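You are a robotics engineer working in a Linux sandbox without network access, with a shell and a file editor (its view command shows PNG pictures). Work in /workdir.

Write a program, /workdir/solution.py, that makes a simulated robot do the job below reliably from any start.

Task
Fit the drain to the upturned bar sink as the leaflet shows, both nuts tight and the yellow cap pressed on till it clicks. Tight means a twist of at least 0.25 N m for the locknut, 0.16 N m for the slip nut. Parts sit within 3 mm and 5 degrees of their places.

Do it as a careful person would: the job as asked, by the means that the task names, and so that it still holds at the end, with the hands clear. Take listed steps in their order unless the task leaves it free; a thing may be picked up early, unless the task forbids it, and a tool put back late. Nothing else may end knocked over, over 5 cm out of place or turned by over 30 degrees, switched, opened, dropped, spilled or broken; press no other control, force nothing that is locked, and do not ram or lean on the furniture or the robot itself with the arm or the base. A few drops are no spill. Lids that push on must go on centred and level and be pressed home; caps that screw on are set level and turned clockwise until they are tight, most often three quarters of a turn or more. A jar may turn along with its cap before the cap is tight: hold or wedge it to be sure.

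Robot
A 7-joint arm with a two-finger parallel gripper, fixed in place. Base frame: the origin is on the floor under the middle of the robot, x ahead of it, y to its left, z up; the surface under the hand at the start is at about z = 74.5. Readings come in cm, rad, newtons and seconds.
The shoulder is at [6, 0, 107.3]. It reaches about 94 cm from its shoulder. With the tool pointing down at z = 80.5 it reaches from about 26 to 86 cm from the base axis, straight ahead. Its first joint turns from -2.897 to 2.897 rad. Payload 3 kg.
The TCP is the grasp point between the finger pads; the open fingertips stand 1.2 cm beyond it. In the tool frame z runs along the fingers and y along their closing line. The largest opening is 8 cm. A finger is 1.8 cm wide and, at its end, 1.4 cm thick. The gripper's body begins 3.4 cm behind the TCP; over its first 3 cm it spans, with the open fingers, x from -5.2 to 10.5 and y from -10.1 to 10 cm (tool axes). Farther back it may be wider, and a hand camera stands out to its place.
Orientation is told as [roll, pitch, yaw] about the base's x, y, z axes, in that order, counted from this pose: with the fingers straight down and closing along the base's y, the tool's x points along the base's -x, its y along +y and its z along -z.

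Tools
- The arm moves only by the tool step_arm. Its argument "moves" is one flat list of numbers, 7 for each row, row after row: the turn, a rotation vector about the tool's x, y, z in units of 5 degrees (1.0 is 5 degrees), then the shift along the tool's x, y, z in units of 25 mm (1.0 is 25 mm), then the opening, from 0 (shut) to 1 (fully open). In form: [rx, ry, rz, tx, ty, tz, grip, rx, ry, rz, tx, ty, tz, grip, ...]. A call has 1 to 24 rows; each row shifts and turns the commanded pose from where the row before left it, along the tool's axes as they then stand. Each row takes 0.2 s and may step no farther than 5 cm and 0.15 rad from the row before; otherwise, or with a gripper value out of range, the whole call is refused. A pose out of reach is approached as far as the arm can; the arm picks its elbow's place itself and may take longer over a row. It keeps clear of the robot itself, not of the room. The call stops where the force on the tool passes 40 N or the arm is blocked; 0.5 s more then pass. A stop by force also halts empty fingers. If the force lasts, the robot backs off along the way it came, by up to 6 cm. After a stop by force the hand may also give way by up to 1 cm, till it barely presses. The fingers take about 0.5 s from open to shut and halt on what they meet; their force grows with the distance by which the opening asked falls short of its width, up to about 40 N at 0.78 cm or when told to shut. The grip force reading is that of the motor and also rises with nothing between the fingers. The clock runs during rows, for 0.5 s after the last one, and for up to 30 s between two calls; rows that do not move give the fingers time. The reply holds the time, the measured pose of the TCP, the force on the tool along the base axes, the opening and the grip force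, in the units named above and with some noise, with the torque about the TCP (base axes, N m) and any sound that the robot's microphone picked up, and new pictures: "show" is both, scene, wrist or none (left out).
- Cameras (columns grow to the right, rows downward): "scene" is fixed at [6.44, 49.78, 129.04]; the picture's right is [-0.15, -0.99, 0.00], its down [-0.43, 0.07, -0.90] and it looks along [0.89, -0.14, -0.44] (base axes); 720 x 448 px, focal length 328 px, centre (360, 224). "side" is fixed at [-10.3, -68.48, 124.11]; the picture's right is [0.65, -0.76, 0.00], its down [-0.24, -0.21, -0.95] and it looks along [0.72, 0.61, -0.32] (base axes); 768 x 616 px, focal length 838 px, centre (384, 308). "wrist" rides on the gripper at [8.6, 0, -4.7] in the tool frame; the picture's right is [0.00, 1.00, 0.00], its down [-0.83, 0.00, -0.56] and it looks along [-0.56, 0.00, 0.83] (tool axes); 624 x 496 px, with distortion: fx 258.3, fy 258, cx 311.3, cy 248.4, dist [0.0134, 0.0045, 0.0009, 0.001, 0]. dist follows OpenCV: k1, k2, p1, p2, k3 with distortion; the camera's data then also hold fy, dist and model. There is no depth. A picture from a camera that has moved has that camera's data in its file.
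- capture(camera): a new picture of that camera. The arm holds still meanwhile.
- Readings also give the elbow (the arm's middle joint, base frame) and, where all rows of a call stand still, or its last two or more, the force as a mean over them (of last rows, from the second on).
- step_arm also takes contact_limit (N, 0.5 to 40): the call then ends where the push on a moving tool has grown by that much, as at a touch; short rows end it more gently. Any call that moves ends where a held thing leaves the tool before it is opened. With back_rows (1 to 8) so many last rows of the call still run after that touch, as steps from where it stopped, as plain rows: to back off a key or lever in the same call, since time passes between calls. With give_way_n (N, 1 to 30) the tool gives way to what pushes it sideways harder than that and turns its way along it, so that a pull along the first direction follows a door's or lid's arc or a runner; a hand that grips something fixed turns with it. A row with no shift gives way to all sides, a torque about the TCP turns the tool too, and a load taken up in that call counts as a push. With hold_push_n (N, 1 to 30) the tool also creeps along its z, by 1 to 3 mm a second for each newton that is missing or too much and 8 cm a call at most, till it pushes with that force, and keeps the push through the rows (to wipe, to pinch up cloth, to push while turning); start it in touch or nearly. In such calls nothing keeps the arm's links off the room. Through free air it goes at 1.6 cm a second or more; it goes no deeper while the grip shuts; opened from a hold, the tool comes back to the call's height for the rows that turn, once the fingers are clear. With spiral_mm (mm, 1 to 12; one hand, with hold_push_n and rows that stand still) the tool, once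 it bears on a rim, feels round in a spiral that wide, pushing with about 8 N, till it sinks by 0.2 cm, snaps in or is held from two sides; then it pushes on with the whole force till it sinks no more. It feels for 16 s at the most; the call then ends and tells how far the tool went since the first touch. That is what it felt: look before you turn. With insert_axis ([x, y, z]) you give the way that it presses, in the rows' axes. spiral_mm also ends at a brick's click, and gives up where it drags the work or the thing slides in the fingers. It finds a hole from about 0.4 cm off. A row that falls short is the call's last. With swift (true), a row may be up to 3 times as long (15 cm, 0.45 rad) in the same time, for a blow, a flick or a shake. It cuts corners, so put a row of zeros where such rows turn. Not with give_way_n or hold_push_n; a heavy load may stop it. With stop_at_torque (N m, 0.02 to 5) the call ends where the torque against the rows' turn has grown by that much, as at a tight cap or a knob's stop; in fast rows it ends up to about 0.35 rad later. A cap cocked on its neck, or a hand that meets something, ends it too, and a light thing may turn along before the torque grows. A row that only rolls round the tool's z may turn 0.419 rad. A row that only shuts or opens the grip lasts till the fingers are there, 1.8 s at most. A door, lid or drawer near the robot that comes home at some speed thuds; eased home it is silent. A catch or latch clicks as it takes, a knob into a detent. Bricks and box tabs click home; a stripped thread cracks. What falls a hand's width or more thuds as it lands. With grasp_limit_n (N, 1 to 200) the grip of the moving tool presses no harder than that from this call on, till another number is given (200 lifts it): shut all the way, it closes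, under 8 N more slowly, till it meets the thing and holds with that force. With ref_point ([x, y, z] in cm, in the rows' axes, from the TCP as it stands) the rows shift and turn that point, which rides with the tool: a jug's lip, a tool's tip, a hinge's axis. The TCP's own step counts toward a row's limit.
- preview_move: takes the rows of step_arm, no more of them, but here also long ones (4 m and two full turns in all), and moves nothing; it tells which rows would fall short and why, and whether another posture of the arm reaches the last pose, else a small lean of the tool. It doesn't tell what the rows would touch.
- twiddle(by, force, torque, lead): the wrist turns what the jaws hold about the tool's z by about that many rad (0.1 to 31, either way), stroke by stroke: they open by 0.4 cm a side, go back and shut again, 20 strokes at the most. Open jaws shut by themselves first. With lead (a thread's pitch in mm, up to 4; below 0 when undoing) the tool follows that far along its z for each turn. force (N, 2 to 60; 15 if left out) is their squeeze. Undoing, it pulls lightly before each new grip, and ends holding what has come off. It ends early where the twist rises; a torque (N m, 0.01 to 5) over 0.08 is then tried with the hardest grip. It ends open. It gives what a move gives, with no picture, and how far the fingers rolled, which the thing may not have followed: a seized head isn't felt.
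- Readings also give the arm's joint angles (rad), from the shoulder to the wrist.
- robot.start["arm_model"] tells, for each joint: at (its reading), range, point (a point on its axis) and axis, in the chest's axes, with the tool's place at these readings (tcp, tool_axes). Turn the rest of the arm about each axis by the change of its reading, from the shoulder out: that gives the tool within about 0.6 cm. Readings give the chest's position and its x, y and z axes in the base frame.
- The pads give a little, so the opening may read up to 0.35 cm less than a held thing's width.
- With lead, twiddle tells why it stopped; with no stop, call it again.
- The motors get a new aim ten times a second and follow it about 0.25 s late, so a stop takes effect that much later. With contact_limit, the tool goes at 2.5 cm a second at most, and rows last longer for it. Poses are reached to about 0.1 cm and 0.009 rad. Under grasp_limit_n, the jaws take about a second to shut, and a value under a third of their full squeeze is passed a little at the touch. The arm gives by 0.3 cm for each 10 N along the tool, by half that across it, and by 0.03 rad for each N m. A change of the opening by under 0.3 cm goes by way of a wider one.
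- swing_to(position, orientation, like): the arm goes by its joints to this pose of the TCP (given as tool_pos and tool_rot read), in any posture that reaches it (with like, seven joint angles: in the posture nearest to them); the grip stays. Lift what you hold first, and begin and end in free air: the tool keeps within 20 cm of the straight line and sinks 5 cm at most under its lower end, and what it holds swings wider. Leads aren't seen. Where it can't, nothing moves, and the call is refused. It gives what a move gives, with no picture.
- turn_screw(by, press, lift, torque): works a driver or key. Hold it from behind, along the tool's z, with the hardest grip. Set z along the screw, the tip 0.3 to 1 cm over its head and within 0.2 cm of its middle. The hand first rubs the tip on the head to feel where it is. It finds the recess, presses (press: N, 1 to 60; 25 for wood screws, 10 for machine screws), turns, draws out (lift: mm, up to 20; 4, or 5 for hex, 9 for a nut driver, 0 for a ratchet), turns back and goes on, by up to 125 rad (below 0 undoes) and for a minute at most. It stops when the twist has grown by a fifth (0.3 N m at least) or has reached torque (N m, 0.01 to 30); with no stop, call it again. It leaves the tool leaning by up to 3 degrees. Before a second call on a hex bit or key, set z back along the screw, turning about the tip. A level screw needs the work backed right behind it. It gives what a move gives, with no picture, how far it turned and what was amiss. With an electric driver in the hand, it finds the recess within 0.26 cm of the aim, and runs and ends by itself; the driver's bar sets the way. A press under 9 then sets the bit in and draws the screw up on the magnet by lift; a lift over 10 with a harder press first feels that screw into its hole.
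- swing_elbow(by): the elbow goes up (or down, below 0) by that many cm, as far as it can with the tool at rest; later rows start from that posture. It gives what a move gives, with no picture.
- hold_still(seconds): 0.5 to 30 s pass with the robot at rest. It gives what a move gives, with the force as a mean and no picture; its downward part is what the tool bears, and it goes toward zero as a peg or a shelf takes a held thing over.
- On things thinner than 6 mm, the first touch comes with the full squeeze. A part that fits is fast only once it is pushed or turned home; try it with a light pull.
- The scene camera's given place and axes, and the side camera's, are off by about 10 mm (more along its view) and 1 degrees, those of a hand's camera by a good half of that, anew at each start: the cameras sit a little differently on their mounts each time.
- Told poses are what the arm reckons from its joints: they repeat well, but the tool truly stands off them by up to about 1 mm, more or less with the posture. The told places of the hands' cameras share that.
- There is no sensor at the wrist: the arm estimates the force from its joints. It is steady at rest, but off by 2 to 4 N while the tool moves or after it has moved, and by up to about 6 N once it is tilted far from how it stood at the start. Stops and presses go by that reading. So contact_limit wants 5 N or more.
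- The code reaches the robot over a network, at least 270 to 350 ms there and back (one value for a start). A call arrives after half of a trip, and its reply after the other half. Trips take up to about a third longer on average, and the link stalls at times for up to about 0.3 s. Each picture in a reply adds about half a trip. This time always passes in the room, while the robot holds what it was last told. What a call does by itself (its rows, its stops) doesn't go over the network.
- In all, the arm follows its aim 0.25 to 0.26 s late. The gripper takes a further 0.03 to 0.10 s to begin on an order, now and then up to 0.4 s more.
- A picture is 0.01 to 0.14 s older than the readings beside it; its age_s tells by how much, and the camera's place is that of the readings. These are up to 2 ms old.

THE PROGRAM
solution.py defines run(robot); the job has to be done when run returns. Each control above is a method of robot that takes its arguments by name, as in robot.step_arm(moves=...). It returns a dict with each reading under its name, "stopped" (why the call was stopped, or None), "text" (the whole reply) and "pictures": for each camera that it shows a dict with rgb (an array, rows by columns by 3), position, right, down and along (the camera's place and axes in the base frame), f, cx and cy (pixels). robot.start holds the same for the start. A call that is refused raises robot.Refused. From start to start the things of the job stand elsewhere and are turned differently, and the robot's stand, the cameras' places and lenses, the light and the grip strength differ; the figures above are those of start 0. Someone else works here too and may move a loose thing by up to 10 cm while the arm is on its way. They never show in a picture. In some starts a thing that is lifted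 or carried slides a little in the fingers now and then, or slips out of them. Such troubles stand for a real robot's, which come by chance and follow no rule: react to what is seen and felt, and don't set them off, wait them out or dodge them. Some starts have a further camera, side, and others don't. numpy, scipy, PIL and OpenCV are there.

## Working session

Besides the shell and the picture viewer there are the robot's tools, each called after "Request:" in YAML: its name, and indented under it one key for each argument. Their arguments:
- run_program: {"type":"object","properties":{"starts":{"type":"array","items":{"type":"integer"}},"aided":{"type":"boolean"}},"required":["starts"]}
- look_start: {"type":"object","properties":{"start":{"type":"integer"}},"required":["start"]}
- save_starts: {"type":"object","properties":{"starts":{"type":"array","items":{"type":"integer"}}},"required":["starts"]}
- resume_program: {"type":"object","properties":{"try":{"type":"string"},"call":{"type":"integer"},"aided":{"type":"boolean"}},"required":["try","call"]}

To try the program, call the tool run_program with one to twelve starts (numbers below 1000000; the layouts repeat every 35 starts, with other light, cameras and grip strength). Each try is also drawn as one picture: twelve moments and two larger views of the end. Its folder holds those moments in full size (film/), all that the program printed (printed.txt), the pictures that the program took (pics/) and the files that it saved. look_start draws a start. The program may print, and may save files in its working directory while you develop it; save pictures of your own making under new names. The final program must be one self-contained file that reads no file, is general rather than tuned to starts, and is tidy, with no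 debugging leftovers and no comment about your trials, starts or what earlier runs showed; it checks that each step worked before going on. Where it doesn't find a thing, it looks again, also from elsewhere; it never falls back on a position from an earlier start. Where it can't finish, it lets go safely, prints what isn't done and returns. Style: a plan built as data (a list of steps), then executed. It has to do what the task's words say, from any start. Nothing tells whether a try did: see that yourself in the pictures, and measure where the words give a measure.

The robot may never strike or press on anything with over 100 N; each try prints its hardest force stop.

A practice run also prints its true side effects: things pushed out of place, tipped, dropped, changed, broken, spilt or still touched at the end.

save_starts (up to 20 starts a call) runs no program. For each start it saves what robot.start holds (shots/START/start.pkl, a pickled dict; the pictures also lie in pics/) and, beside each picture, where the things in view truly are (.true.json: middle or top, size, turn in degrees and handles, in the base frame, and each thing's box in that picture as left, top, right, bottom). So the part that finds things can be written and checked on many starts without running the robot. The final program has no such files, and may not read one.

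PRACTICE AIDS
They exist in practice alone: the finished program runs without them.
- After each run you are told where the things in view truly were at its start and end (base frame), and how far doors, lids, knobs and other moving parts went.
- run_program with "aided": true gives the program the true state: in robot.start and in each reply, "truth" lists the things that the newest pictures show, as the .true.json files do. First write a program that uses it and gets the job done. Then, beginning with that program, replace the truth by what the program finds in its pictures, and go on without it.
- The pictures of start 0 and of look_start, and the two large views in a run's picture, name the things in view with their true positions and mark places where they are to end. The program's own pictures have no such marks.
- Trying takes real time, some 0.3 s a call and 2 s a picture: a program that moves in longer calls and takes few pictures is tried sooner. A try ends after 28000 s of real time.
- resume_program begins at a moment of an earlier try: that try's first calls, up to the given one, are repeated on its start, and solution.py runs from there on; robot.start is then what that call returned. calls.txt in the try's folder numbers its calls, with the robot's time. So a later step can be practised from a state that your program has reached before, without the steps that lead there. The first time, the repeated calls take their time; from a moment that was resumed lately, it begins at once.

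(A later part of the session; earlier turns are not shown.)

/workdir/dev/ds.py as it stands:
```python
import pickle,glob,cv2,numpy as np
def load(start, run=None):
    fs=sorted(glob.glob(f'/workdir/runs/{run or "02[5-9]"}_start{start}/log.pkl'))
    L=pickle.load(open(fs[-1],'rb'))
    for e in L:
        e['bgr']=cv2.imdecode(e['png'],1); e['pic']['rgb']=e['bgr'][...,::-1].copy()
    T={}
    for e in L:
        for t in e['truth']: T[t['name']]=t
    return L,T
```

```bash
cd /workdir; cat dev/state.py dev/evhold.py dev/vis.py dev/brief dev/sec dev/mk; ls runs | tail -30
```

```text
# offline: rebuild a Job from a logged view
exec(open('/workdir/dev/vis.py').read())
BY={p.name:p for p in PARTS}
class R: pass
def job_at(run,call):
    L=pickle.load(open(f'/workdir/runs/{run}/log.pkl','rb')); e=[e for e in L if e['call']<=call][-1]
    r=R(); r.start=pickle.load(open(f"/workdir/shots/{int(run.split('start')[1])%35}/start.pkl",'rb')); job=Job(r)
    job.eye.mount=Pose(*e['tool']).inverse@camera_pose(e['pic'])
    job.pilot.room=Room(Pose(*e['jig'])); job.scout.sink=Pose(*e['sink']); job.room.stack=e['stack']; job.eye.trim[:]=e['trim']
    job.room.parts={BY[k]:Pose(*v) for k,v in e['parts'].items()}; job.scout.fitted={BY[k]:Pose(*v) for k,v in e['fitted'].items()}
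    job.arm.pose=Pose(*e['tool']); job.arm.width=e['width']; job.arm.held=BY.get(e['held']); job.arm.hold=e['hold'] and Pose(*e['hold'])
    return job,L
def view_of(e,job):
    return View({**e['pic'],'rgb':cv2.imdecode(e['png'],1)[...,::-1]},Pose(*e['tool']),e['width'],e['trim'],job.room)
# in-hand measurement against the truth, on logged views
exec(open('/workdir/dev/state.py').read())
def cases(pattern='03[0-9]_start*'):
    for f in sorted(glob.glob(f'/workdir/runs/{pattern}/log.pkl')):
        run=f.split('/')[-2]; L=pickle.load(open(f,'rb')); first=None; n=0
        for e in L:
            if not e['held']: first=None; continue
            if first is None: first=Pose(*e['hold']); n=0
            part=BY[e['held']]; t=[t for t in e['truth'] if t['name']==NAMES[part]]
            n+=1
            if t and n<=2: yield run,e,part,first,t[0],n
def held_view(e):
    v=View({**e['pic'],'rgb':cv2.imdecode(e['png'],1)[...,::-1]},Pose(*e['tool']),e['width'],e['trim'],None)
    return v
def faces_only(v,width):
    v.free=np.pad(np.ones(v.size[::-1]-8,bool),4)
    for finger in finger_points(width): v.blank(v.tool(finger[finger[:,0]>0.5]))
    return v
if __name__=='__main__':
    E={}
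    for run,e,part,first,t,n in cases():
        v=held_view(e); true=v.tool.inverse(t['centre']); row=[first(part.middle)-true]; q=[]
        spread=(0.3, 0.15, 0.2, 0.1, 0.1, 0.01) if part is GASKET else (0.2, 0.04, 0.12, 0.01, 0.03, 0.01)
        for k in range(2):
            if k: faces_only(v,e['width'])
            f=fit([v],part,v.tool@first,spread,(8,5,3,2,2)); row.append(v.tool.inverse(f.pose(part.middle))-true); q.append(f.quality)
        E.setdefault(part.name,[]).append(np.r_[np.ravel(row),q,e['width']])
        if len(sys.argv)>1 and sys.argv[1] in part.name: print(run,e['call'],n,np.round(row,2).tolist(),np.round(q,2),e['width'])
    np.set_printoptions(precision=2,suppress=True,linewidth=200)
    for k,A in E.items(): A=np.array(A); print(k,len(A),'\n  median',np.median(A,0),'\n  std   ',A.std(0), 'w',A[:,-1].min(),A[:,-1].max())
import sys,os; sys.path.insert(0,'/workdir/dev')
import glob
for f in sorted(glob.glob('/workdir/src/[a-z]_*.py')): exec(compile(open(f).read(),f,'exec'))
from ds import load; from mont import mont
STARTS=[0,1,2,3,4,5,6,8,9,12,13,14,16,18,20,22,26,28,29,30,31,32,33]
def views(L,tag,trim,room=None): return [View(e['pic'],Pose(*e['tool']),e['width'],trim,room) for e in L if e['tag']==tag]
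def jig_of(T):
    t=T['rubber gasket']; R=turn(Z*deg(t['yaw']+90)); c=(np.array(t['centre'])-R@[-7.5,19,0]+np.array(T['friction ring']['centre'])-R@[2,19,0])/2
    if 'bar sink' in T: c=(c+T['bar sink']['centre'])/2
    return Pose(np.array([c[0],c[1],0]),R)
def rect(v,frame,z,half,res):
    g=grid(np.arange(-half,half,res),np.arange(-half,half,res)); n=int(round(len(g)**.5))
    return sample(v.rgb,v.project(frame(np.c_[g,np.full(len(g),z)])).reshape(n,n,2))[...,::-1].copy()
def overlay(v,items,half=None,scale=4,centre=None):
    if half is None: x0=y0=0; im=v.rgb[...,::-1]
    else:
        c=v.project(items[0][1].p if centre is None else centre).astype(int); x0,y0=c-half
        im=cv2.getRectSubPix(np.ascontiguousarray(v.rgb[...,::-1]),(2*half+1,2*half+1),(float(c[0]),float(c[1])))
    im=cv2.resize(im,None,fx=scale,fy=scale,interpolation=cv2.INTER_CUBIC)
    for shape,pose in items:
        _,px,_,seen=drawn(v,shape,pose.p[None],pose.R[None],0.3)
        for p in px[seen]: cv2.circle(im,tuple(((p-[x0,y0]+.5)*scale-.5).round().astype(int).tolist()),1,(0,255,0),-1)
    return im
def moved(pose,x,h=0):
    return pose.turned(x[3:6],pose(Z*h)).shifted(x[:3])
def calib0(L,T,shape):
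    trim=np.zeros(6); V=views(L,'calib',trim); S=jig_of(T).at_height(SINK)
    def scene(x):
        trim[:]=x[4:]; return [(shape,Pose(S.p+x[:3],turn(Z*x[3])@S.R))]
    x,q=refine(V,scene,[.5,.5,.5,.05,.5,.5,.5,.01,.01,.01],(16,12,9,7,5,4,3,3,2,2,2))
    return V,trim,scene(x)[0][1],x,q
def edge_stats(V,shape,pose,acc):
    "per-edge least squares sums for (dr,dz)"
    for name,sub in [(('rim',i),Shape(rims=(r,),solids=shape.solids)) for i,r in enumerate(shape.rims)]+[(('wall',i),Shape(rims=((1e-3,99),),walls=(r,),solids=shape.solids)) for i,r in enumerate(shape.walls)]+[(('line',i),Shape(lines=(r,),solids=shape.solids)) for i,r in enumerate(shape.lines)]:
        for v in V:
            P,px,n,seen=drawn(v,sub,pose.p[None],pose.R[None],0.2); seen&=P[...,2]<50; P,px,n=P[seen],px[seen],n[seen]
            if not len(P): continue
            o,c=nearest_edges(v,px,n,3)
            if name[0]=='line': rad=np.tile(np.cross(unit(np.subtract(*sub.lines[0][::-1])),Z),(len(P),1))
            else: rad=P*[1,1,0]/np.hypot(P[:,0],P[:,1])[:,None]
            J=np.c_[((v.project(pose(P+1e-3*rad))-px)*n).sum(1),((v.project(pose(P+1e-3*Z))-px)*n).sum(1)]/1e-3
            acc.setdefault(name,[]).append(np.c_[J,o,c])
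def edge_report(shape,acc):
    for name,rows in acc.items():
        A=np.vstack(rows); J,o,c=A[:,:2],A[:,2],A[:,3]; s=np.zeros(2)
        for i in range(8): W=J.T*(c/(1+((o-J@s)/.5)**2)); s=np.linalg.solve(W@J+np.eye(2)*len(o)*.3,W@o)
        print(name,np.round(getattr(shape,name[0]+'s')[name[1]],2).tolist(),'n',len(o),'dr,dz',s.round(3),'found %.2f'%np.mean(c*(abs(o-J@s)<1)))
import pickle
def calib(s,L,T):
    f=f'/tmp/cal{s}.pkl'
    if not os.path.exists(f):
        V,trim,S,x,q=calib0(L,T,MARKINGS+BARE_DRAIN); pickle.dump((trim,S.p,S.R),open(f,'wb'))
    trim,p,R=pickle.load(open(f,'rb')); return trim,Pose(p,R)
def tune(make,d,names,cases,its=4,sp=(.3,.3,.1,.01,.01,.1),prior=300):
    d=np.array(d,float); sp=np.array(sp); d0=d.copy()
    for it in range(its):
        sh=make(d); E=[]; H=np.zeros((len(d),len(d))); g=np.zeros(len(d))
        for V,P0 in cases:
            scene=lambda x:[(sh,moved(P0,x))]
            x,q=refine(V,scene,sp,(6,4,3,2,2,2)); E.append(np.r_[x,q.mean()]); pose=scene(x)[0][1]; Js=[];O=[];C=[]
            for v in V:
                P,px,n,seen=drawn(v,sh,pose.p[None],pose.R[None],0.2)
                if not seen.any(): continue
                o,c=nearest_edges(v,px[seen],n[seen],2); J=[]
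                for e in np.eye(len(d))*1e-4:
                    px2=drawn(v,make(d+e),pose.p[None],pose.R[None],0.2)[1]
                    J.append(((px2-px)*n).sum(-1)[seen]/1e-4 if px2.shape==px.shape else np.zeros(seen.sum()))
                for e in np.eye(len(x))*1e-4: J.append(((v.project(scene(x+e)[0][1](P))-px)*n).sum(-1)[seen]/1e-4)
                Js.append(np.array(J).T);O.append(o);C.append(c)
            J,o,c=np.vstack(Js),np.concatenate(O),np.concatenate(C); w=.3*c/(1+(o/.7)**2); A=(J.T*w)@J; b=(J.T*w)@o; k=len(d)
            A[k:,k:]+=np.diag(sp**-2.); b[k:]-=x/sp**2
            B=np.linalg.solve(A[k:,k:],A[k:,:k]); H+=A[:k,:k]-A[:k,k:]@B; g+=b[:k]-B.T@b[k:]
        d=d+1.3*np.linalg.solve(H+np.eye(len(d))*prior,g-prior*(d-d0)); E=np.array(E)
    print(dict(zip(names.split(','),d.round(3).tolist()))); print('  mean',E.mean(0).round(3),'\n  std',E.std(0).round(3))
    return make(d),E

import time
NAMES={p:p.name.replace('yellow','test') for p in PARTS}
#!/bin/bash
# dev/brief run_dir...: one line per try with the calls spent in each step and the takes
for d in "$@"; do python3 - $d <<'PY'
import sys,re
out=[];last=0;ev=[]
for l in open(sys.argv[1]+'/out.txt'):
    m=re.match(r'\[(\d+)\] (.*)',l)
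    if not m: continue
    c,t=int(m[1]),m[2]
    if t.startswith('take '):
        s=re.search(r'slant (\S+) shallow (\S+)',t); ev.append(t.split('[')[0].split()[-1][:4]+('/'+s[1] if s[1]!='0' else '')+('s' if s[2]=='True' else ''))
    elif t.startswith('inspect') and 'NONE' in t: ev.append('?')
    elif t.startswith('## Setback'): ev.append('!'+t.split('): ')[1][:28].replace(' ','_'))
    elif t.startswith('## Done'):
        if c>last: out.append(f"{t.split()[2][:3]}.{t.split()[-1][:4] if t.split()[-1] not in('on','flat','reach','nut') else t.split()[4][:4]}:{c-last}"+(f"({' '.join(ev)})" if len(ev)>1+('rubber' in t) else ''))
        last=c;ev=[]
    elif t.startswith(('END','ABORT','CRASH','## Giving')): out.append((f"({' '.join(ev)})" if ev else '')+t[:45]); ev=[]
print(sys.argv[1].split('/')[-1],' '.join(out)[:900])
PY
done
#!/bin/bash
# dev/sec run from to [all]
awk -v a="$2" -v b="$3" '$0~a{f=1} f{print} f&&$0~b{exit}' /workdir/runs/$1/out.txt | grep -v "sink q" | sed 's/step_ //; s/stopped in row/row/; s/the commanded pose is now the measured one//' | { if [ -z "$4" ]; then grep -vE '^\[[0-9]+\]   \..* w [0-9.]+$' | sed 's/Tz [-0-9.]* //'; else cat; fi; } | cut -c1-${W:-150}
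#!/bin/bash
# dev/mk args...: run the mock on two cores
cd /workdir; export OMP_NUM_THREADS=1 OPENBLAS_NUM_THREADS=1
printf '%s\n' "$@" | timeout 570 xargs -P2 -n3 python3 dev/mock.py > /tmp/mock.txt; sort -n /tmp/mock.txt | cut -c1-${W:-330}
027_start5
027_start8
027_start9
028_start22
028_start26
028_start28
028_start29
028_start30
028_start31
028_start32
028_start33
029_start0
029_start3
030_start0
030_start2
030_start4
030_start5
031_start5
032_start0
032_start1
032_start12
032_start13
032_start16
032_start20
032_start3
032_start31
032_start4
032_start5
032_start6
032_start9
```

```bash
cd /workdir; cat dev/mock.py; dev/brief runs/032_start*; cat runs/032_start0/out.txt | cut -c1-170 | head -150
```

```text
# kinematic mock of the robot: tests the planning only.  usage: mock.py layout[:seed] ...
exec(open('/workdir/dev/state.py').read())
import builtins, traceback
TR=pickle.load(open('/workdir/dev/truths.pkl','rb'))
M={}
def print(*a,**k):
    if not str(a[0]).startswith('Done'): M['log'].append('['+' '.join(map(str,a))[:75]+']') if str(a[0])[:3] not in ('Not','Giv') else M['log'].append('FAIL')
TRIES=2
class FakeView:
    def __init__(s,tool,eye): s.tool=tool; s.eye=tool@eye.mount; s.screen=None
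    def blank(s,p): pass
Eye.shoot=lambda s:(M.update(pics=M['pics']+1),FakeView(s.arm.pose,s))[1]
def fit(views,part,guess,*a):
    if M['job'].arm.held is part or part not in M['true']: return Fit(guess,.9,100)
    t=M['true'][part]; return Fit(guess,.9 if norm(t(part.middle)-guess(part.middle))<1.5 else .1,100)
def fit_widely(views,part,guesses):
    t=M['true'][part]; return Fit(t if min(norm(t(part.middle)-g(part.middle)) for g in guesses)<1.5 else guesses[0],.9,100)
grounded=lambda v,r,p,f:f
def candidates(views,room,part,spots):
    t=M['true'][part]; return [Fit(t,.9,100)] if np.linalg.norm(spots-t(part.middle)[:2],axis=1).min()<1 else []
def find_sink(s): s.settle_on(M['sink']); s.room.leaflet=M['leaflet']
Scout.find_sink=find_sink; Scout.sink_in=lambda s,v:s.sink
def rest(room,part,xy,att):
    spots=np.array([xy,[xy[0]+60,xy[1]]]); p,R=resting_poses(room,part,spots,att); return Pose(p[0],R[0])
_let=Hand.let_go
def let_go(h,**k):
    part=h.arm.held; p=h.arm.pose@h.arm.hold
    if h.room.on_axis(p.p): p=Pose(p.at_height(SEATS[part].rest).p,align(p.axis,Z)@p.R)
    elif part is GASKET:
        c=h.room.jig([*PEGS[0],0]); d=(p.p-c)*[1,1,0]
        p=Pose(p.at_height(76.25).p,turn(np.cross(Z,unit(d))*deg(11))@align(p.axis,Z)@p.R) if norm(d)<5 else rest(h.room,part,p.p[:2],np.eye(3))
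    else:
        tilt=math.degrees(angle(p.axis,Z)); M['log'].append('laid %s t%.0f'%(h.room.jig.inverse(p.p)[:2].round(),tilt))
        lim=math.degrees(math.atan2(part.radius,part.height/2))
        up=Z if tilt<lim else -Z if tilt>180-lim else unit(p.axis*[1,1,0])
        p=rest(h.room,part,p(part.middle)[:2],align(p.axis,up)@p.R)
    M['true'][part]=p; _let(h,**k)
Hand.let_go=let_go
_take=Hand.take
def take(h,part,g):
    M['taking']=part; M['log'].append(part.name.split()[0 if part in(SLIP_NUT,FRICTION_RING) else -1][:4]+(f'/{g.slant}' if g.slant else '')+('s' if g.shallow else '')+('n' if g.opening-part.width<.75 else '')); _take(h,part,g)
Hand.take=take
class Robot:
    class Refused(Exception): pass
    def __init__(s,start): s.start=start; s.r=dict(start); s.pose=None; s.t=0
    def reply(s,**k):
        s.t+=.85; return {**s.r,'tool_pos':s.pose.p,'tool_rot':Rotation.from_matrix(s.pose.R@DOWN).as_euler('xyz'),'width':s.w,'stopped':None,'text':'','ft_force':[0,0,0],**k}
    def step_arm(s,moves,**k):
        job=M['job']; s.pose=s.pose or job.arm.pose; rows=np.array(moves).reshape(-1,7); s.t+=.2*len(rows)
        for n,r in enumerate(rows):
            s.pose=s.pose@Pose(r[3:6]*2.5,turn(r[:3]*deg(5)))
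            if np.abs(r[:6]).max()>.5 and n%2==0:
                q=job.arm.chain.solve(s.pose,0)
                if q is None: M['noik']+=1
        s.w=max(rows[-1,6]*8,0 if not M.get('taking') else M['taking'].width if rows[-1,6]<.06 else 0)
        if 'stop_at_torque' in k: M['true'][SLIP_NUT]=M['true'][SLIP_NUT].at_height(SLIP_NUT_HOME); return s.reply(stopped='by the amount asked')
        return s.reply(text='heard: snap' if M.get('taking') is CAP and CAP in job.scout.fitted else '')
    def twiddle(s,**k): M['true'][LOCKNUT]=M['true'][LOCKNUT].at_height(LOCKNUT_HOME); return s.reply(text='rose to the torque')
_init=Job.__init__
def init(j,r): _init(j,r); M['job']=j
Job.__init__=init
def setup(i,seed):
    T=TR[i]; g=T['rubber gasket']; Rj=turn(Z*deg(g['yaw']+90)); jig=Pose((np.array(g['centre'])-Rj@[-7.5,19,0])*[1,1,0],Rj); room=Room(jig); true={}
    t=T.get('drain leaflet'); room.leaflet=(Pose(np.array(t['centre']),turn(Z*deg(t['yaw']+90)))@Pose(np.array([-26.85,-31,0]))).at_height(0) if t else jig
    rnd=np.random.default_rng(seed*100+i)
    for part in PARTS:
        t=T[NAMES[part]]; att=turn(Z*deg(t['yaw']))
        if t['tilt']>60: att=turn(Z*rnd.uniform(0,6.28))@turn(X*math.pi/2)
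        true[part]=rest(room,part,t['centre'][:2],att) if not part.thin else Pose(np.array(t['centre'])-part.middle)
    note=''
    if seed:
        part=PARTS[rnd.integers(7)]; fallen=seed>=10
        for _ in range(200):
            xy=true[part](part.middle)[:2]+turn(Z*rnd.uniform(0,6.28))[:2,0]*rnd.uniform(5,10)
            if fallen: xy=jig([rnd.uniform(-20,18),rnd.uniform(-34,34),0])[:2]
            opts=attitudes(part,True) if fallen else []
            att=(opts[0] if rnd.uniform()<.5 else opts[rnd.integers(len(opts))]) if opts else turn(Z*rnd.uniform(0,6.28))
            p=rest(room,part,xy,att); room.parts={k:v for k,v in true.items() if k is not part}
            if (fallen or p.p[2]<78) and min(b.distance(p(part.hull)).min() for b in room.obstacles())>.3 and norm(xy-[6,0])<82 and angle(p.axis,att[:,2])<deg(30): break
        true[part]=p; note=f'<{part.name} {jig.inverse(p(part.middle)).round()} t{math.degrees(angle(p.axis,Z)):.0f}>'
    M.clear(); M.update(log=[note],true=true,sink=jig.at_height(SINK),pics=0,noik=0,leaflet=room.leaflet)
if __name__=='__main__':
  for a in sys.argv[1:]:
    i,seed=map(int,(a+':0').split(':')[:2]); setup(i,seed); t0=time.process_time()
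    r=Robot(pickle.load(open(f'/workdir/shots/{i}/start.pkl','rb')))
    try: run(r)
    except Exception: M['log'].append(traceback.format_exc())
    log=[x for k,x in enumerate(M['log']) if k==0 or x!=M['log'][k-1]]
    builtins.print(a,' '.join(log).replace('gasks gask fric lock wash tail slip cap','.')[:700],f"| {r.t:.0f}s pics {M['pics']} noik {M['noik']} cpu {time.process_time()-t0:.0f}",flush=True)
032_start0 fin.sink:18 fin.part:13 put.rubb:52 put.fric:34 put.lock:33 tig.lock:23 put.flan:30 sta.tail:27 put.slip:31 tig.slip:84 put.cap:31 pre.clic:15 tak.clea:1 END sim 1020 s, cpu 108 s, pics 75
032_start1 fin.sink:16 fin.part:12 hav.cap:22 put.rubb:80(gasks ? gasks gask) hav.gask:15 put.fric:35 put.lock:33 tig.lock:19 put.flan:32 sta.tail:56(tail/72 tail) put.slip:31 (? !the_slip_nut_is_no_longer_in ? ? !the_slip_nut_lies_where_the_ ? ? ? ? ? ? ? !the_slip_nut_lies_where_the_ ? nut/240 !the_slip_nut_is_no_longer_wh !the_slip_nut_lies_where_the_ ? !the_slip_nut_lies_where_the_ ?)ABORT END sim 1703 s, cpu 272 s, pics 156
032_start12 fin.sink:18 fin.part:13 put.rubb:54 put.fric:35 put.lock:28 tig.lock:21 put.flan:79(wash/12 wash wash) sta.tail:32 put.slip:81(nut !the_slip_nut_does_not_go_on nut) tig.slip:96 (? cap ? ? ? ?)## Giving up: the yellow cap is nowhere to be END sim 1471 s, cpu 165 s, pics 114
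032_start13 fin.sink:18
032_start16 fin.sink:16 fin.part:12 hav.cap:24 put.rubb:55 put.fric:53(ring/24 rings) put.lock:29 tig.lock:20 put.flan:26 sta.tail:33 put.slip:47 tig.slip:149 (cap ? !the_camera_cannot_be_brought !the_camera_cannot_be_brought !the_camera_cannot_be_brought !the_camera_cannot_be_brought !the_camera_cannot_be_brought !the_camera_cannot_be_brought !the_camera_cannot_be_brought)ABORT END sim 1381 s, cpu 157 s, pics 91
032_start20 fin.sink:16 fin.part:12 (!the_arm_was_stopped:_stopped !the_arm_was_stopped:_stopped !the_arm_was_stopped:_stopped !the_arm_was_stopped:_stopped !the_arm_was_stopped:_stopped !the_arm_was_stopped:_stopped !the_arm_was_stopped:_stopped !the_arm_was_stopped:_stopped)ABORT END sim 126 s, cpu 65 s, pics 14
032_start3 fin.sink:16 fin.part:12 hav.slip:20 put.rubb:54 hav.gask:50 put.fric:34 put.lock:31 tig.lock:23 put.flan:60(wash wash) sta.tail:31 (!the_slip_nut_lies_where_the_ !the_slip_nut_lies_where_the_ !the_slip_nut_lies_where_the_ !the_slip_nut_lies_where_the_ !the_slip_nut_lies_where_the_ !the_slip_nut_lies_where_the_ !the_slip_nut_lies_where_the_ !the_slip_nut_lies_where_the_)ABORT END sim 945 s, cpu 157 s, pics 94
032_start31 fin.sink:18 fin.part:12 put.rubb:51 hav.gask:17 put.fric:31 put.lock:33 tig.lock:19 put.flan:58(? wash/12 wash) sta.tail:62(tail/96 tail) put.slip:30 tig.slip:86 (cap ? ? ? !the_camera_cannot_be_brought !the_camera_cannot_be_brought !the_camera_cannot_be_brought !the_camera_cannot_be_brought !the_camera_cannot_be_brought !the_camera_cannot_be_brought !the_camera_cannot_be_brought !the_camera_cannot_be_brought)ABORT END sim 1264 s, cpu 169 s, pics 98
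032_start4 fin.sink:18 fin.part:13 hav.slip:25 put.rubb:52 put.fric:34 put.lock:59(lock !the_part_slipped_out_of_the_ ? lock) tig.lock:24 put.flan:77(wash !the_part_slipped_out_of_the_ wash !the_part_slipped_out_of_the_ ? wash) sta.tail:34 put.slip:33 tig.slip:92 (cap ? ? ?)## Giving up: the yellow cap is nowhere to be END sim 1453 s, cpu 171 s, pics 114
032_start5 fin.sink:16 fin.part:12 hav.cap:22 put.rubb:51 put.fric:35 put.lock:31 tig.lock:23 put.flan:26 sta.tail:31 put.slip:36 tig.slip:84 put.cap:31 (? !the_yellow_cap_is_no_longer_ !the_camera_cannot_be_brought !the_camera_cannot_be_brought !the_camera_cannot_be_brought !the_camera_cannot_be_brought !the_camera_cannot_be_brought !the_camera_cannot_be_brought !the_camera_cannot_be_brought)ABORT END sim 1045 s, cpu 147 s, pics 84
032_start6 fin.sink:16
032_start9 fin.sink:16 fin.part:12 hav.cap:24 put.rubb:49 put.fric:30 put.lock:29 tig.lock:23 put.flan:137(wash wash wash wash) sta.tail:29 put.slip:50(nut !the_slip_nut_is_no_longer_wh ? nut) tig.slip:88 (cap ? !the_camera_cannot_be_brought !the_camera_cannot_be_brought !the_camera_cannot_be_brought !the_camera_cannot_be_brought !the_camera_cannot_be_brought !the_camera_cannot_be_brought)ABORT END sim 1472 s, cpu 207 s, pics 116
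[18] calib 8 q 0.91 [66.91, -7.05, 86.0] [67.0, -7.0, 82.9] [-0.54, 0.11, 0.54, 0.0, 0.01, -0.01]
[18] leaflet ([93.03, 23.04, -0.0], -92) {'centre': [93.4, 26.0, 87.8], 'yaw': -92.0}
[18] ## Done: find the sink
[26]   joints [0.15, 0.04, -0.88, 2.29, 0.58, 1.22, 0.71]
[28]   joints [-0.26, 0.65, -0.83, 1.61, 0.92, 1.56, 0.68]
[31] cands friction ring | 0.84/366 [68.86, 11.9, 76.59] tilt 2.1 ERR [-0.14, -0.1, -0.01] truetilt 0
[31] cands flanged washer | 0.74/192 [67.5, -35.86, 76.23] tilt 1.8 ERR [-0.1, -0.06, -0.07] truetilt 0 | 0.45/20 [67.17, -35.88, 76.11] tilt 155.0 ERR [-0.43, -0.08, -0.
[31] cands yellow cap | 0.87/100 [59.22, -37.26, 76.49] tilt 0.8 ERR [-0.08, -0.06, -0.01] truetilt 0 | 0.58/31 [66.47, -7.05, 87.07] tilt 10.7 ERR [7.17, 30.15, 10.57] t
[31] cands rubber gasket | 0.85/358 [59.37, 11.89, 76.57] tilt 1.0 ERR [-0.13, -0.11, -0.03] truetilt 0 | 0.54/38 [89.01, 6.68, 73.96] tilt 4.7 ERR [29.51, -5.32, -2.64] 
[31] cands slip nut | 0.84/335 [50.23, -21.21, 75.37] tilt 0.3 ERR [-0.07, -0.11, -0.03] truetilt 0
[31] cands locknut | 0.85/411 [46.83, 4.92, 75.0] tilt 0.5 ERR [-0.07, -0.18, 0.0] truetilt 0
[31] cands tailpiece | 0.82/160 [75.07, -37.33, 79.93] tilt 0.2 ERR [-0.13, -0.03, 0.03] truetilt 0 | 0.69/29 [91.61, 33.43, 78.41] tilt 11.3 ERR [16.41, 70.73, -1.49] tr
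[31] ## Done: find the parts
[31] ## Done: have the slip nut within reach
[31] ## Done: have the cap within reach
[32]   joints [0.89, 0.64, -1.16, 2.07, -0.15, 0.39, -0.27]
[36] inspect rubber gasket q 0.85 [59.44, 11.92, 76.59] tilt 0.5 ERR [-0.06, -0.08, -0.01] truetilt 0
[36] take rubber gasket [61.26, 13.76, 77.81] slant 0 shallow True open 1.4 tooltilt 1
[38]   . step_ [61.22, 13.81, 82.87] F [-2.8, 2.1, 3.0] Tz -0.11 w 1.4
[43] recheck q 0.83 [61.25, 13.74, 77.81]
[44]   . step_ [61.29, 13.73, 77.82] F [-1.4, -0.5, 3.2] Tz -0.26 w 1.4 TOUCH
[46]   . step_ [61.31, 13.74, 77.82] F [-2.5, -1.9, 4.6] Tz -0.14 w 0.57
[49] let go rubber gasket foot [56.59, 14.71, 76.42]
[50]   . step_ [58.43, 16.51, 77.79] F [-1.0, -0.1, 3.1] Tz 0.15 w 1.59
[53]   . step_ [58.42, 16.54, 82.8] F [-2.2, 0.6, -1.2] Tz -0.11 w 7.98
[57] inspect rubber gasket q 0.87 [56.56, 14.58, 76.32] tilt 10.5 ERR [-0.04, -0.12, -0.08] truetilt 11
[57] take rubber gasket [58.3, 16.49, 76.97] slant 0 shallow False open 1.4 tooltilt 10
[59]   . step_ [57.71, 17.15, 81.9] F [-2.1, 1.8, 1.4] Tz -0.07 w 1.36
[62] recheck q 0.84 [58.31, 16.49, 76.97]
[63]   . step_ [58.26, 16.54, 77.03] F [-1.9, -0.5, 2.7] Tz -0.08 w 1.38 TOUCH
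[64]   . step_ [58.22, 16.45, 77.04] F [-2.8, 2.5, 0.8] Tz -0.11 w 0.57
[67] hold q 0.83 [0.02, 2.58, 0.89] [-0.01, -0.02, -1.0] [56.49, 14.48, 80.32] tilt 11.0 ERR [-0.11, -0.12, -0.08] truetilt 11
[69] hold q 0.78 [0.03, 2.57, 0.89] [-0.01, -0.02, -1.0] [66.9, -7.13, 93.17] tilt 0.3 ERR [-0.1, -0.03, -0.13] truetilt 1
[69] sink q 0.90 [66.94, -7.03, 86.01] [67.0, -7.0]
[69] aim q 0.90 [66.95, -7.03, 90.04]
[75]   . step_ [68.77, -5.19, 91.31] F [-1.6, 0.5, 1.6] Tz -0.06 w 0.57 TOUCH
[75] let go rubber gasket foot [66.97, -7.01, 90.37]
[76]   . step_ [68.78, -5.19, 91.31] F [-2.3, 0.5, 2.1] Tz -0.14 w 1.57
[79]   . step_ [68.67, -5.34, 96.29] F [-2.3, -0.3, 0.4] Tz 0.01 w 7.98
[81] sink q 0.88 [66.96, -7.03, 86.03] [67.0, -7.0]
[83] sink q 0.95 [66.93, -7.04, 85.96] [67.0, -7.0]
[83] inspect rubber gasket q 0.84 [66.93, -7.04, 86.54] tilt 0.8 ERR [-0.07, -0.04, -0.06] truetilt 0
[83] ## Done: put the rubber gasket on
[83] ## Done: have the gasket lie flat
[87] inspect friction ring q 0.90 [68.92, 11.93, 76.51] tilt 0.1 ERR [-0.08, -0.07, -0.09] truetilt 0
[87] take friction ring [68.92, 11.93, 77.21] slant 0 shallow False open 8.0 tooltilt 0
[90]   . step_ [68.9, 11.9, 82.2] F [-1.2, 0.0, 1.5] Tz 0.1 w 7.98
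[96] recheck q 0.90 [68.9, 11.95, 77.2]
[98]   . step_ [68.86, 12.0, 77.15] F [-1.3, -0.3, 1.8] Tz -0.08 w 5.76
[101] hold q 0.90 [-0.03, -0.05, 0.77] [0.0, 0.01, -1.0] [68.83, 11.91, 80.55] tilt 0.3 ERR [-0.07, 0.01, -0.05] truetilt 0
[103] hold q 0.86 [-0.01, -0.05, 0.75] [0.0, 0.01, -1.0] [67.04, -7.01, 93.24] tilt 0.1 ERR [-0.06, -0.01, -0.06] truetilt 0
[103] sink q 0.93 [66.93, -7.03, 86.01] [67.0, -7.0]
[103] aim q 0.93 [66.93, -7.03, 90.04]
[109]   . step_ [67.03, -6.99, 87.99] F [-0.7, 0.0, 3.6] Tz -0.04 w 5.76 TOUCH
[109] let go friction ring foot [66.99, -7.01, 87.24]
[110]   . step_ [67.03, -6.99, 88.0] F [-0.3, 2.1, 0.7] Tz -0.06 w 7.57
[113]   . step_ [67.0, -6.98, 94.07] F [-1.9, 0.2, 0.4] Tz -0.07 w 7.96
[115] sink q 0.94 [66.91, -7.05, 86.01] [67.0, -7.0]
[117] sink q 0.98 [66.93, -7.05, 85.97] [67.0, -7.0]
[117] inspect friction ring q 0.71 [66.98, -7.09, 86.82] tilt 0.3 ERR [-0.12, -0.09, -0.08] truetilt 0
[117] ## Done: put the friction ring on
[117] ## Done: have the friction ring lie flat
[121] inspect locknut q 0.80 [46.87, 5.0, 74.97] tilt 0.0 ERR [-0.03, -0.1, -0.03] truetilt 0
[121] take locknut [46.87, 5.0, 75.82] slant 0 shallow False open 7.9 tooltilt 0
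[123]   . step_ [46.84, 5.03, 80.83] F [-1.8, 1.1, 3.1] Tz 0.05 w 7.96
[129] recheck q 0.78 [46.89, 4.98, 75.79]
[131]   . step_ [46.96, 5.05, 75.74] F [-2.9, -0.5, 0.9] Tz 0.11 w 5.66
[134] hold q 0.88 [0.01, -0.04, 1.31] [0.01, -0.0, -1.0] [46.88, 5.04, 78.91] tilt 0.2 ERR [-0.02, -0.06, -0.09] truetilt 0
[136] hold q 0.82 [0.03, -0.05, 1.3] [0.0, -0.01, -1.0] [66.88, -7.06, 93.71] tilt 0.5 ERR [-0.02, -0.06, -0.09] truetilt 0
[136] sink q 0.86 [66.9, -7.04, 86.0] [67.0, -7.0]
[136] aim q 0.86 [66.91, -7.04, 90.03]
[142] let go locknut foot [66.93, -7.06, 87.76]
[143]   . step_ [66.87, -7.04, 89.06] F [-0.7, 1.5, 2.8] Tz -0.07 w 7.46
[146]   . step_ [66.83, -7.03, 94.13] F [-1.8, -0.4, 0.0] Tz -0.14 w 7.96
[148] sink q 0.87 [66.83, -7.06, 86.02] [66.9, -7.0]
[150] sink q 0.93 [66.83, -7.02, 86.03] [66.9, -7.0]
[150] inspect locknut q 0.81 [66.83, -7.03, 88.26] tilt 0.4 ERR [-0.07, -0.03, -0.14] truetilt 0
[150] ## Done: put the locknut on
[152] sink q 0.94 [66.82, -7.04, 85.99] [66.9, -7.0]
[157] recheck q 0.94 [66.82, -7.04, 89.21]
[159]   . twidd [66.93, -7.07, 88.96] F [-2.9, 0.0, 1.5] Tz -0.07 w 7.18 fingers rolled: 6.283 strokes: 3
[161]   . twidd [66.82, -7.05, 88.8] F [-0.8, -0.7, 2.4] Tz -0.04 w 7.18 fingers rolled: 6.283 strokes: 4
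[163]   . twidd [66.86, -7.06, 88.6] F [-0.3, 0.4, 1.2] Tz -0.11 w 7.18 fingers rolled: 6.283 strokes: 4
[165]   . twidd [66.86, -7.07, 88.34] F [-1.1, 1.3, 0.7] Tz 0.06 w 7.18 fingers rolled: 6.283 strokes: 4
[167]   . twidd [66.84, -6.98, 88.49] F [-2.0, -1.4, 0.2] Tz 0.13 w 7.18 fingers rolled: 0.192 strokes: 2 stopped: the twist at the wrist rose to the torque asked for
[168]   . step_ [66.84, -6.98, 88.49] F [-1.2, -1.6, -0.1] Tz 0.15 w 7.98
[171] sink q 0.93 [66.9, -7.1, 85.98] [67.0, -7.0]
[173] sink q 0.93 [66.91, -7.06, 85.99] [67.0, -7.0]
[173] inspect locknut q 0.73 [66.89, -7.11, 87.4] tilt 0.8 ERR [-0.11, -0.11, -0.1] truetilt 0
[173] ## Done: tighten the locknut
[177] inspect flanged washer q 0.82 [67.49, -35.87, 76.22] tilt 0.0 ERR [-0.11, -0.07, -0.08] truetilt 0
[177] take flanged washer [67.49, -35.87, 77.15] slant 0 shallow False open 4.9 tooltilt 0
[179]   . step_ [67.57, -35.85, 82.1] F [-1.4, -0.8, 2.1] Tz -0.06 w 4.88
[185] recheck q 0.88 [67.48, -35.86, 77.14]
[187]   . step_ [67.5, -35.89, 77.16] F [-1.8, -0.7, 4.3] Tz 0.07 w 2.67
[190] hold q 0.79 [-0.06, -0.04, 1.57] [0.01, 0.0, -1.0] [67.52, -35.81, 80.12] tilt 0.3 ERR [-0.08, -0.01, -0.18] truetilt 0
[192] hold q 0.76 [-0.07, -0.04, 1.58] [0.01, 0.0, -1.0] [66.8, -6.95, 93.5] tilt 0.3 ERR [-0.0, -0.05, -0.2] truetilt 0
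[192] sink q 0.95 [66.9, -7.06, 85.96] [67.0, -7.0]
[192] aim q 0.95 [66.91, -7.06, 89.99]
[195]   . step_ [66.87, -7.0, 91.4] F [-2.4, 0.2, 2.5] Tz 0.0 w 2.67 TOUCH
[195] let go flanged washer foot [66.94, -7.0, 89.82]
[196]   . step_ [66.88, -7.0, 91.4] F [-2.3, 0.3, 2.4] Tz 0.01 w 4.47
[199]   . step_ [66.88, -7.01, 96.42] F [-1.5, -1.0, -0.4] Tz 0.03 w 7.97
[201] sink q 0.81 [66.91, -7.05, 85.97] [67.0, -7.0]
[203] sink q 0.71 [66.89, -7.04, 86.04] [67.0, -7.0]
[203] inspect flanged washer q 0.68 [66.9, -6.99, 90.39] tilt 0.8 ERR [-0.1, 0.01, -0.11] truetilt 0
[203] ## Done: put the flanged washer on
[207] inspect tailpiece q 0.73 [75.05, -37.35, 79.94] tilt 0.0 ERR [-0.15, -0.05, 0.04] truetilt 0
[207] take tailpiece [75.05, -37.35, 82.49] slant 0 shallow False open 5.3 tooltilt 0
[209]   . step_ [75.07, -37.27, 87.41] F [-1.5, 0.3, 1.4] Tz 0.03 w 5.37
[212] recheck q 0.83 [75.16, -37.35, 82.46]
[214]   . step_ [75.19, -37.35, 82.35] F [-1.0, -0.4, 2.3] Tz 0.06 w 3.12
[217] hold q 0.71 [-0.11, -0.05, 6.75] [0.01, -0.0, -1.0] [75.12, -37.34, 83.89] tilt 0.4 ERR [-0.08, -0.04, -0.11] truetilt 0
[219] hold q 0.71 [-0.02, -0.05, 6.73] [0.01, -0.0, -1.0] [66.93, -7.08, 98.41] tilt 0.1 ERR [-0.07, -0.08, -0.09] truetilt 0
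[219] sink q 0.91 [66.86, -7.05, 86.01] [67.0, -7.0]
[219] aim q 0.62 [66.89, -7.0, 90.92]
[222]   . step_ [66.9, -7.04, 96.84] F [-2.3, -0.9, 2.5] Tz 0.12 w 3.11 TOUCH
[222] let go tailpiece foot [66.97, -7.04, 90.11]
[223]   . step_ [66.9, -7.04, 96.84] F [-2.4, -1.1, 2.8] Tz 0.13 w 4.91
[226]   . step_ [66.82, -7.0, 101.82] F [-0.8, 0.8, 1.0] Tz -0.09 w 8.0
[228] sink q 0.83 [66.88, -7.05, 86.03] [67.0, -7.0]
[230] sink q 0.95 [66.93, -7.05, 85.99] [67.0, -7.0]
[230] inspect tailpiece q 0.71 [66.81, -7.0, 94.31] tilt 0.7 ERR [-0.09, -0.0, -0.09] truetilt 0
[230] ## Done: stand the tailpiece on
[234] inspect slip nut q 0.89 [50.22, -21.16, 75.4] tilt 0.0 ERR [-0.08, -0.06, 0.0] truetilt 0
[234] take slip nut [50.22, -21.16, 76.1] slant 0 shallow False open 7.0 tooltilt 0
[236]   . step_ [50.23, -21.19, 81.03] F [-2.2, 0.0, 2.8] Tz 0.0 w 6.99
[242] recheck q 0.90 [50.15, -21.16, 76.08]
[244]   . step_ [50.13, -21.27, 76.06] F [-1.5, -0.4, 0.2] Tz -0.03 w 4.81
[247] hold q 0.87 [-0.01, -0.05, 1.61] [-0.01, 0.0, -1.0] [50.09, -21.27, 79.35] tilt 0.3 ERR [-0.21, -0.07, -0.05] truetilt 0
[249] hold q 0.85 [-0.03, -0.06, 1.62] [-0.01, 0.0, -1.0] [66.96, -6.94, 102.52] tilt 0.2 ERR [-0.14, -0.04, -0.08] truetilt 0
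[249] sink q 0.97 [66.9, -7.07, 85.99] [67.0, -7.0]
[249] aim q 0.82 [66.89, -7.01, 98.5]
[253] let go slip nut foot [66.91, -7.0, 94.15]
[254]   . step_ [66.86, -6.97, 95.77] F [-1.8, -0.2, 2.2] Tz 0.09 w 6.6
[257]   . step_ [66.83, -6.98, 102.67] F [-2.6, -0.6, -0.2] Tz -0.03 w 8.0
[259] sink q 0.97 [66.88, -7.05, 86.03] [67.0, -7.0]
[261] sink q 0.95 [66.9, -7.11, 85.98] [67.0, -7.0]
[261] inspect slip nut q 0.67 [66.89, -7.07, 90.45] tilt 1.6 ERR [-0.11, -0.07, -0.15] truetilt 0
[261] ## Done: put the slip nut on
[264]   . step_ [67.3, -14.09, 92.73] F [1.4, -0.3, 1.8] Tz 0.15 w 6.6
[266]   . step_ [66.93, -7.69, 90.45] F [0.4, -2.5, 2.0] Tz -0.11 w 6.6
[268]   . step_ [66.91, -7.56, 90.36] F [5.2, -0.8, 2.6] Tz -0.02 w 4.71
[270]   . step_ [66.34, -7.24, 90.45] F [-1.5, 0.3, 3.7] Tz -0.31 w 6.6
[272]   . step_ [66.9, -7.58, 90.38] F [1.4, -1.4, 1.8] Tz -0.07 w 4.75
[274]   . step_ [66.45, -7.25, 90.39] F [-0.6, 0.9, 4.5] Tz -0.2 w 6.64
[276]   . step_ [66.9, -7.6, 90.38] F [3.7, -2.0, 1.3] Tz 0.04 w 4.78
[278]   . step_ [66.39, -7.27, 90.44] F [-0.7, -0.2, 3.1] Tz -0.07 w 6.58
[280]   . step_ [66.9, -7.59, 90.4] F [4.0, -1.8, 2.1] Tz -0.2 w 4.77
[282]   . step_ [66.39, -7.19, 90.34] F [0.6, -2.1, 3.9] Tz 0.04 w 6.57
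```

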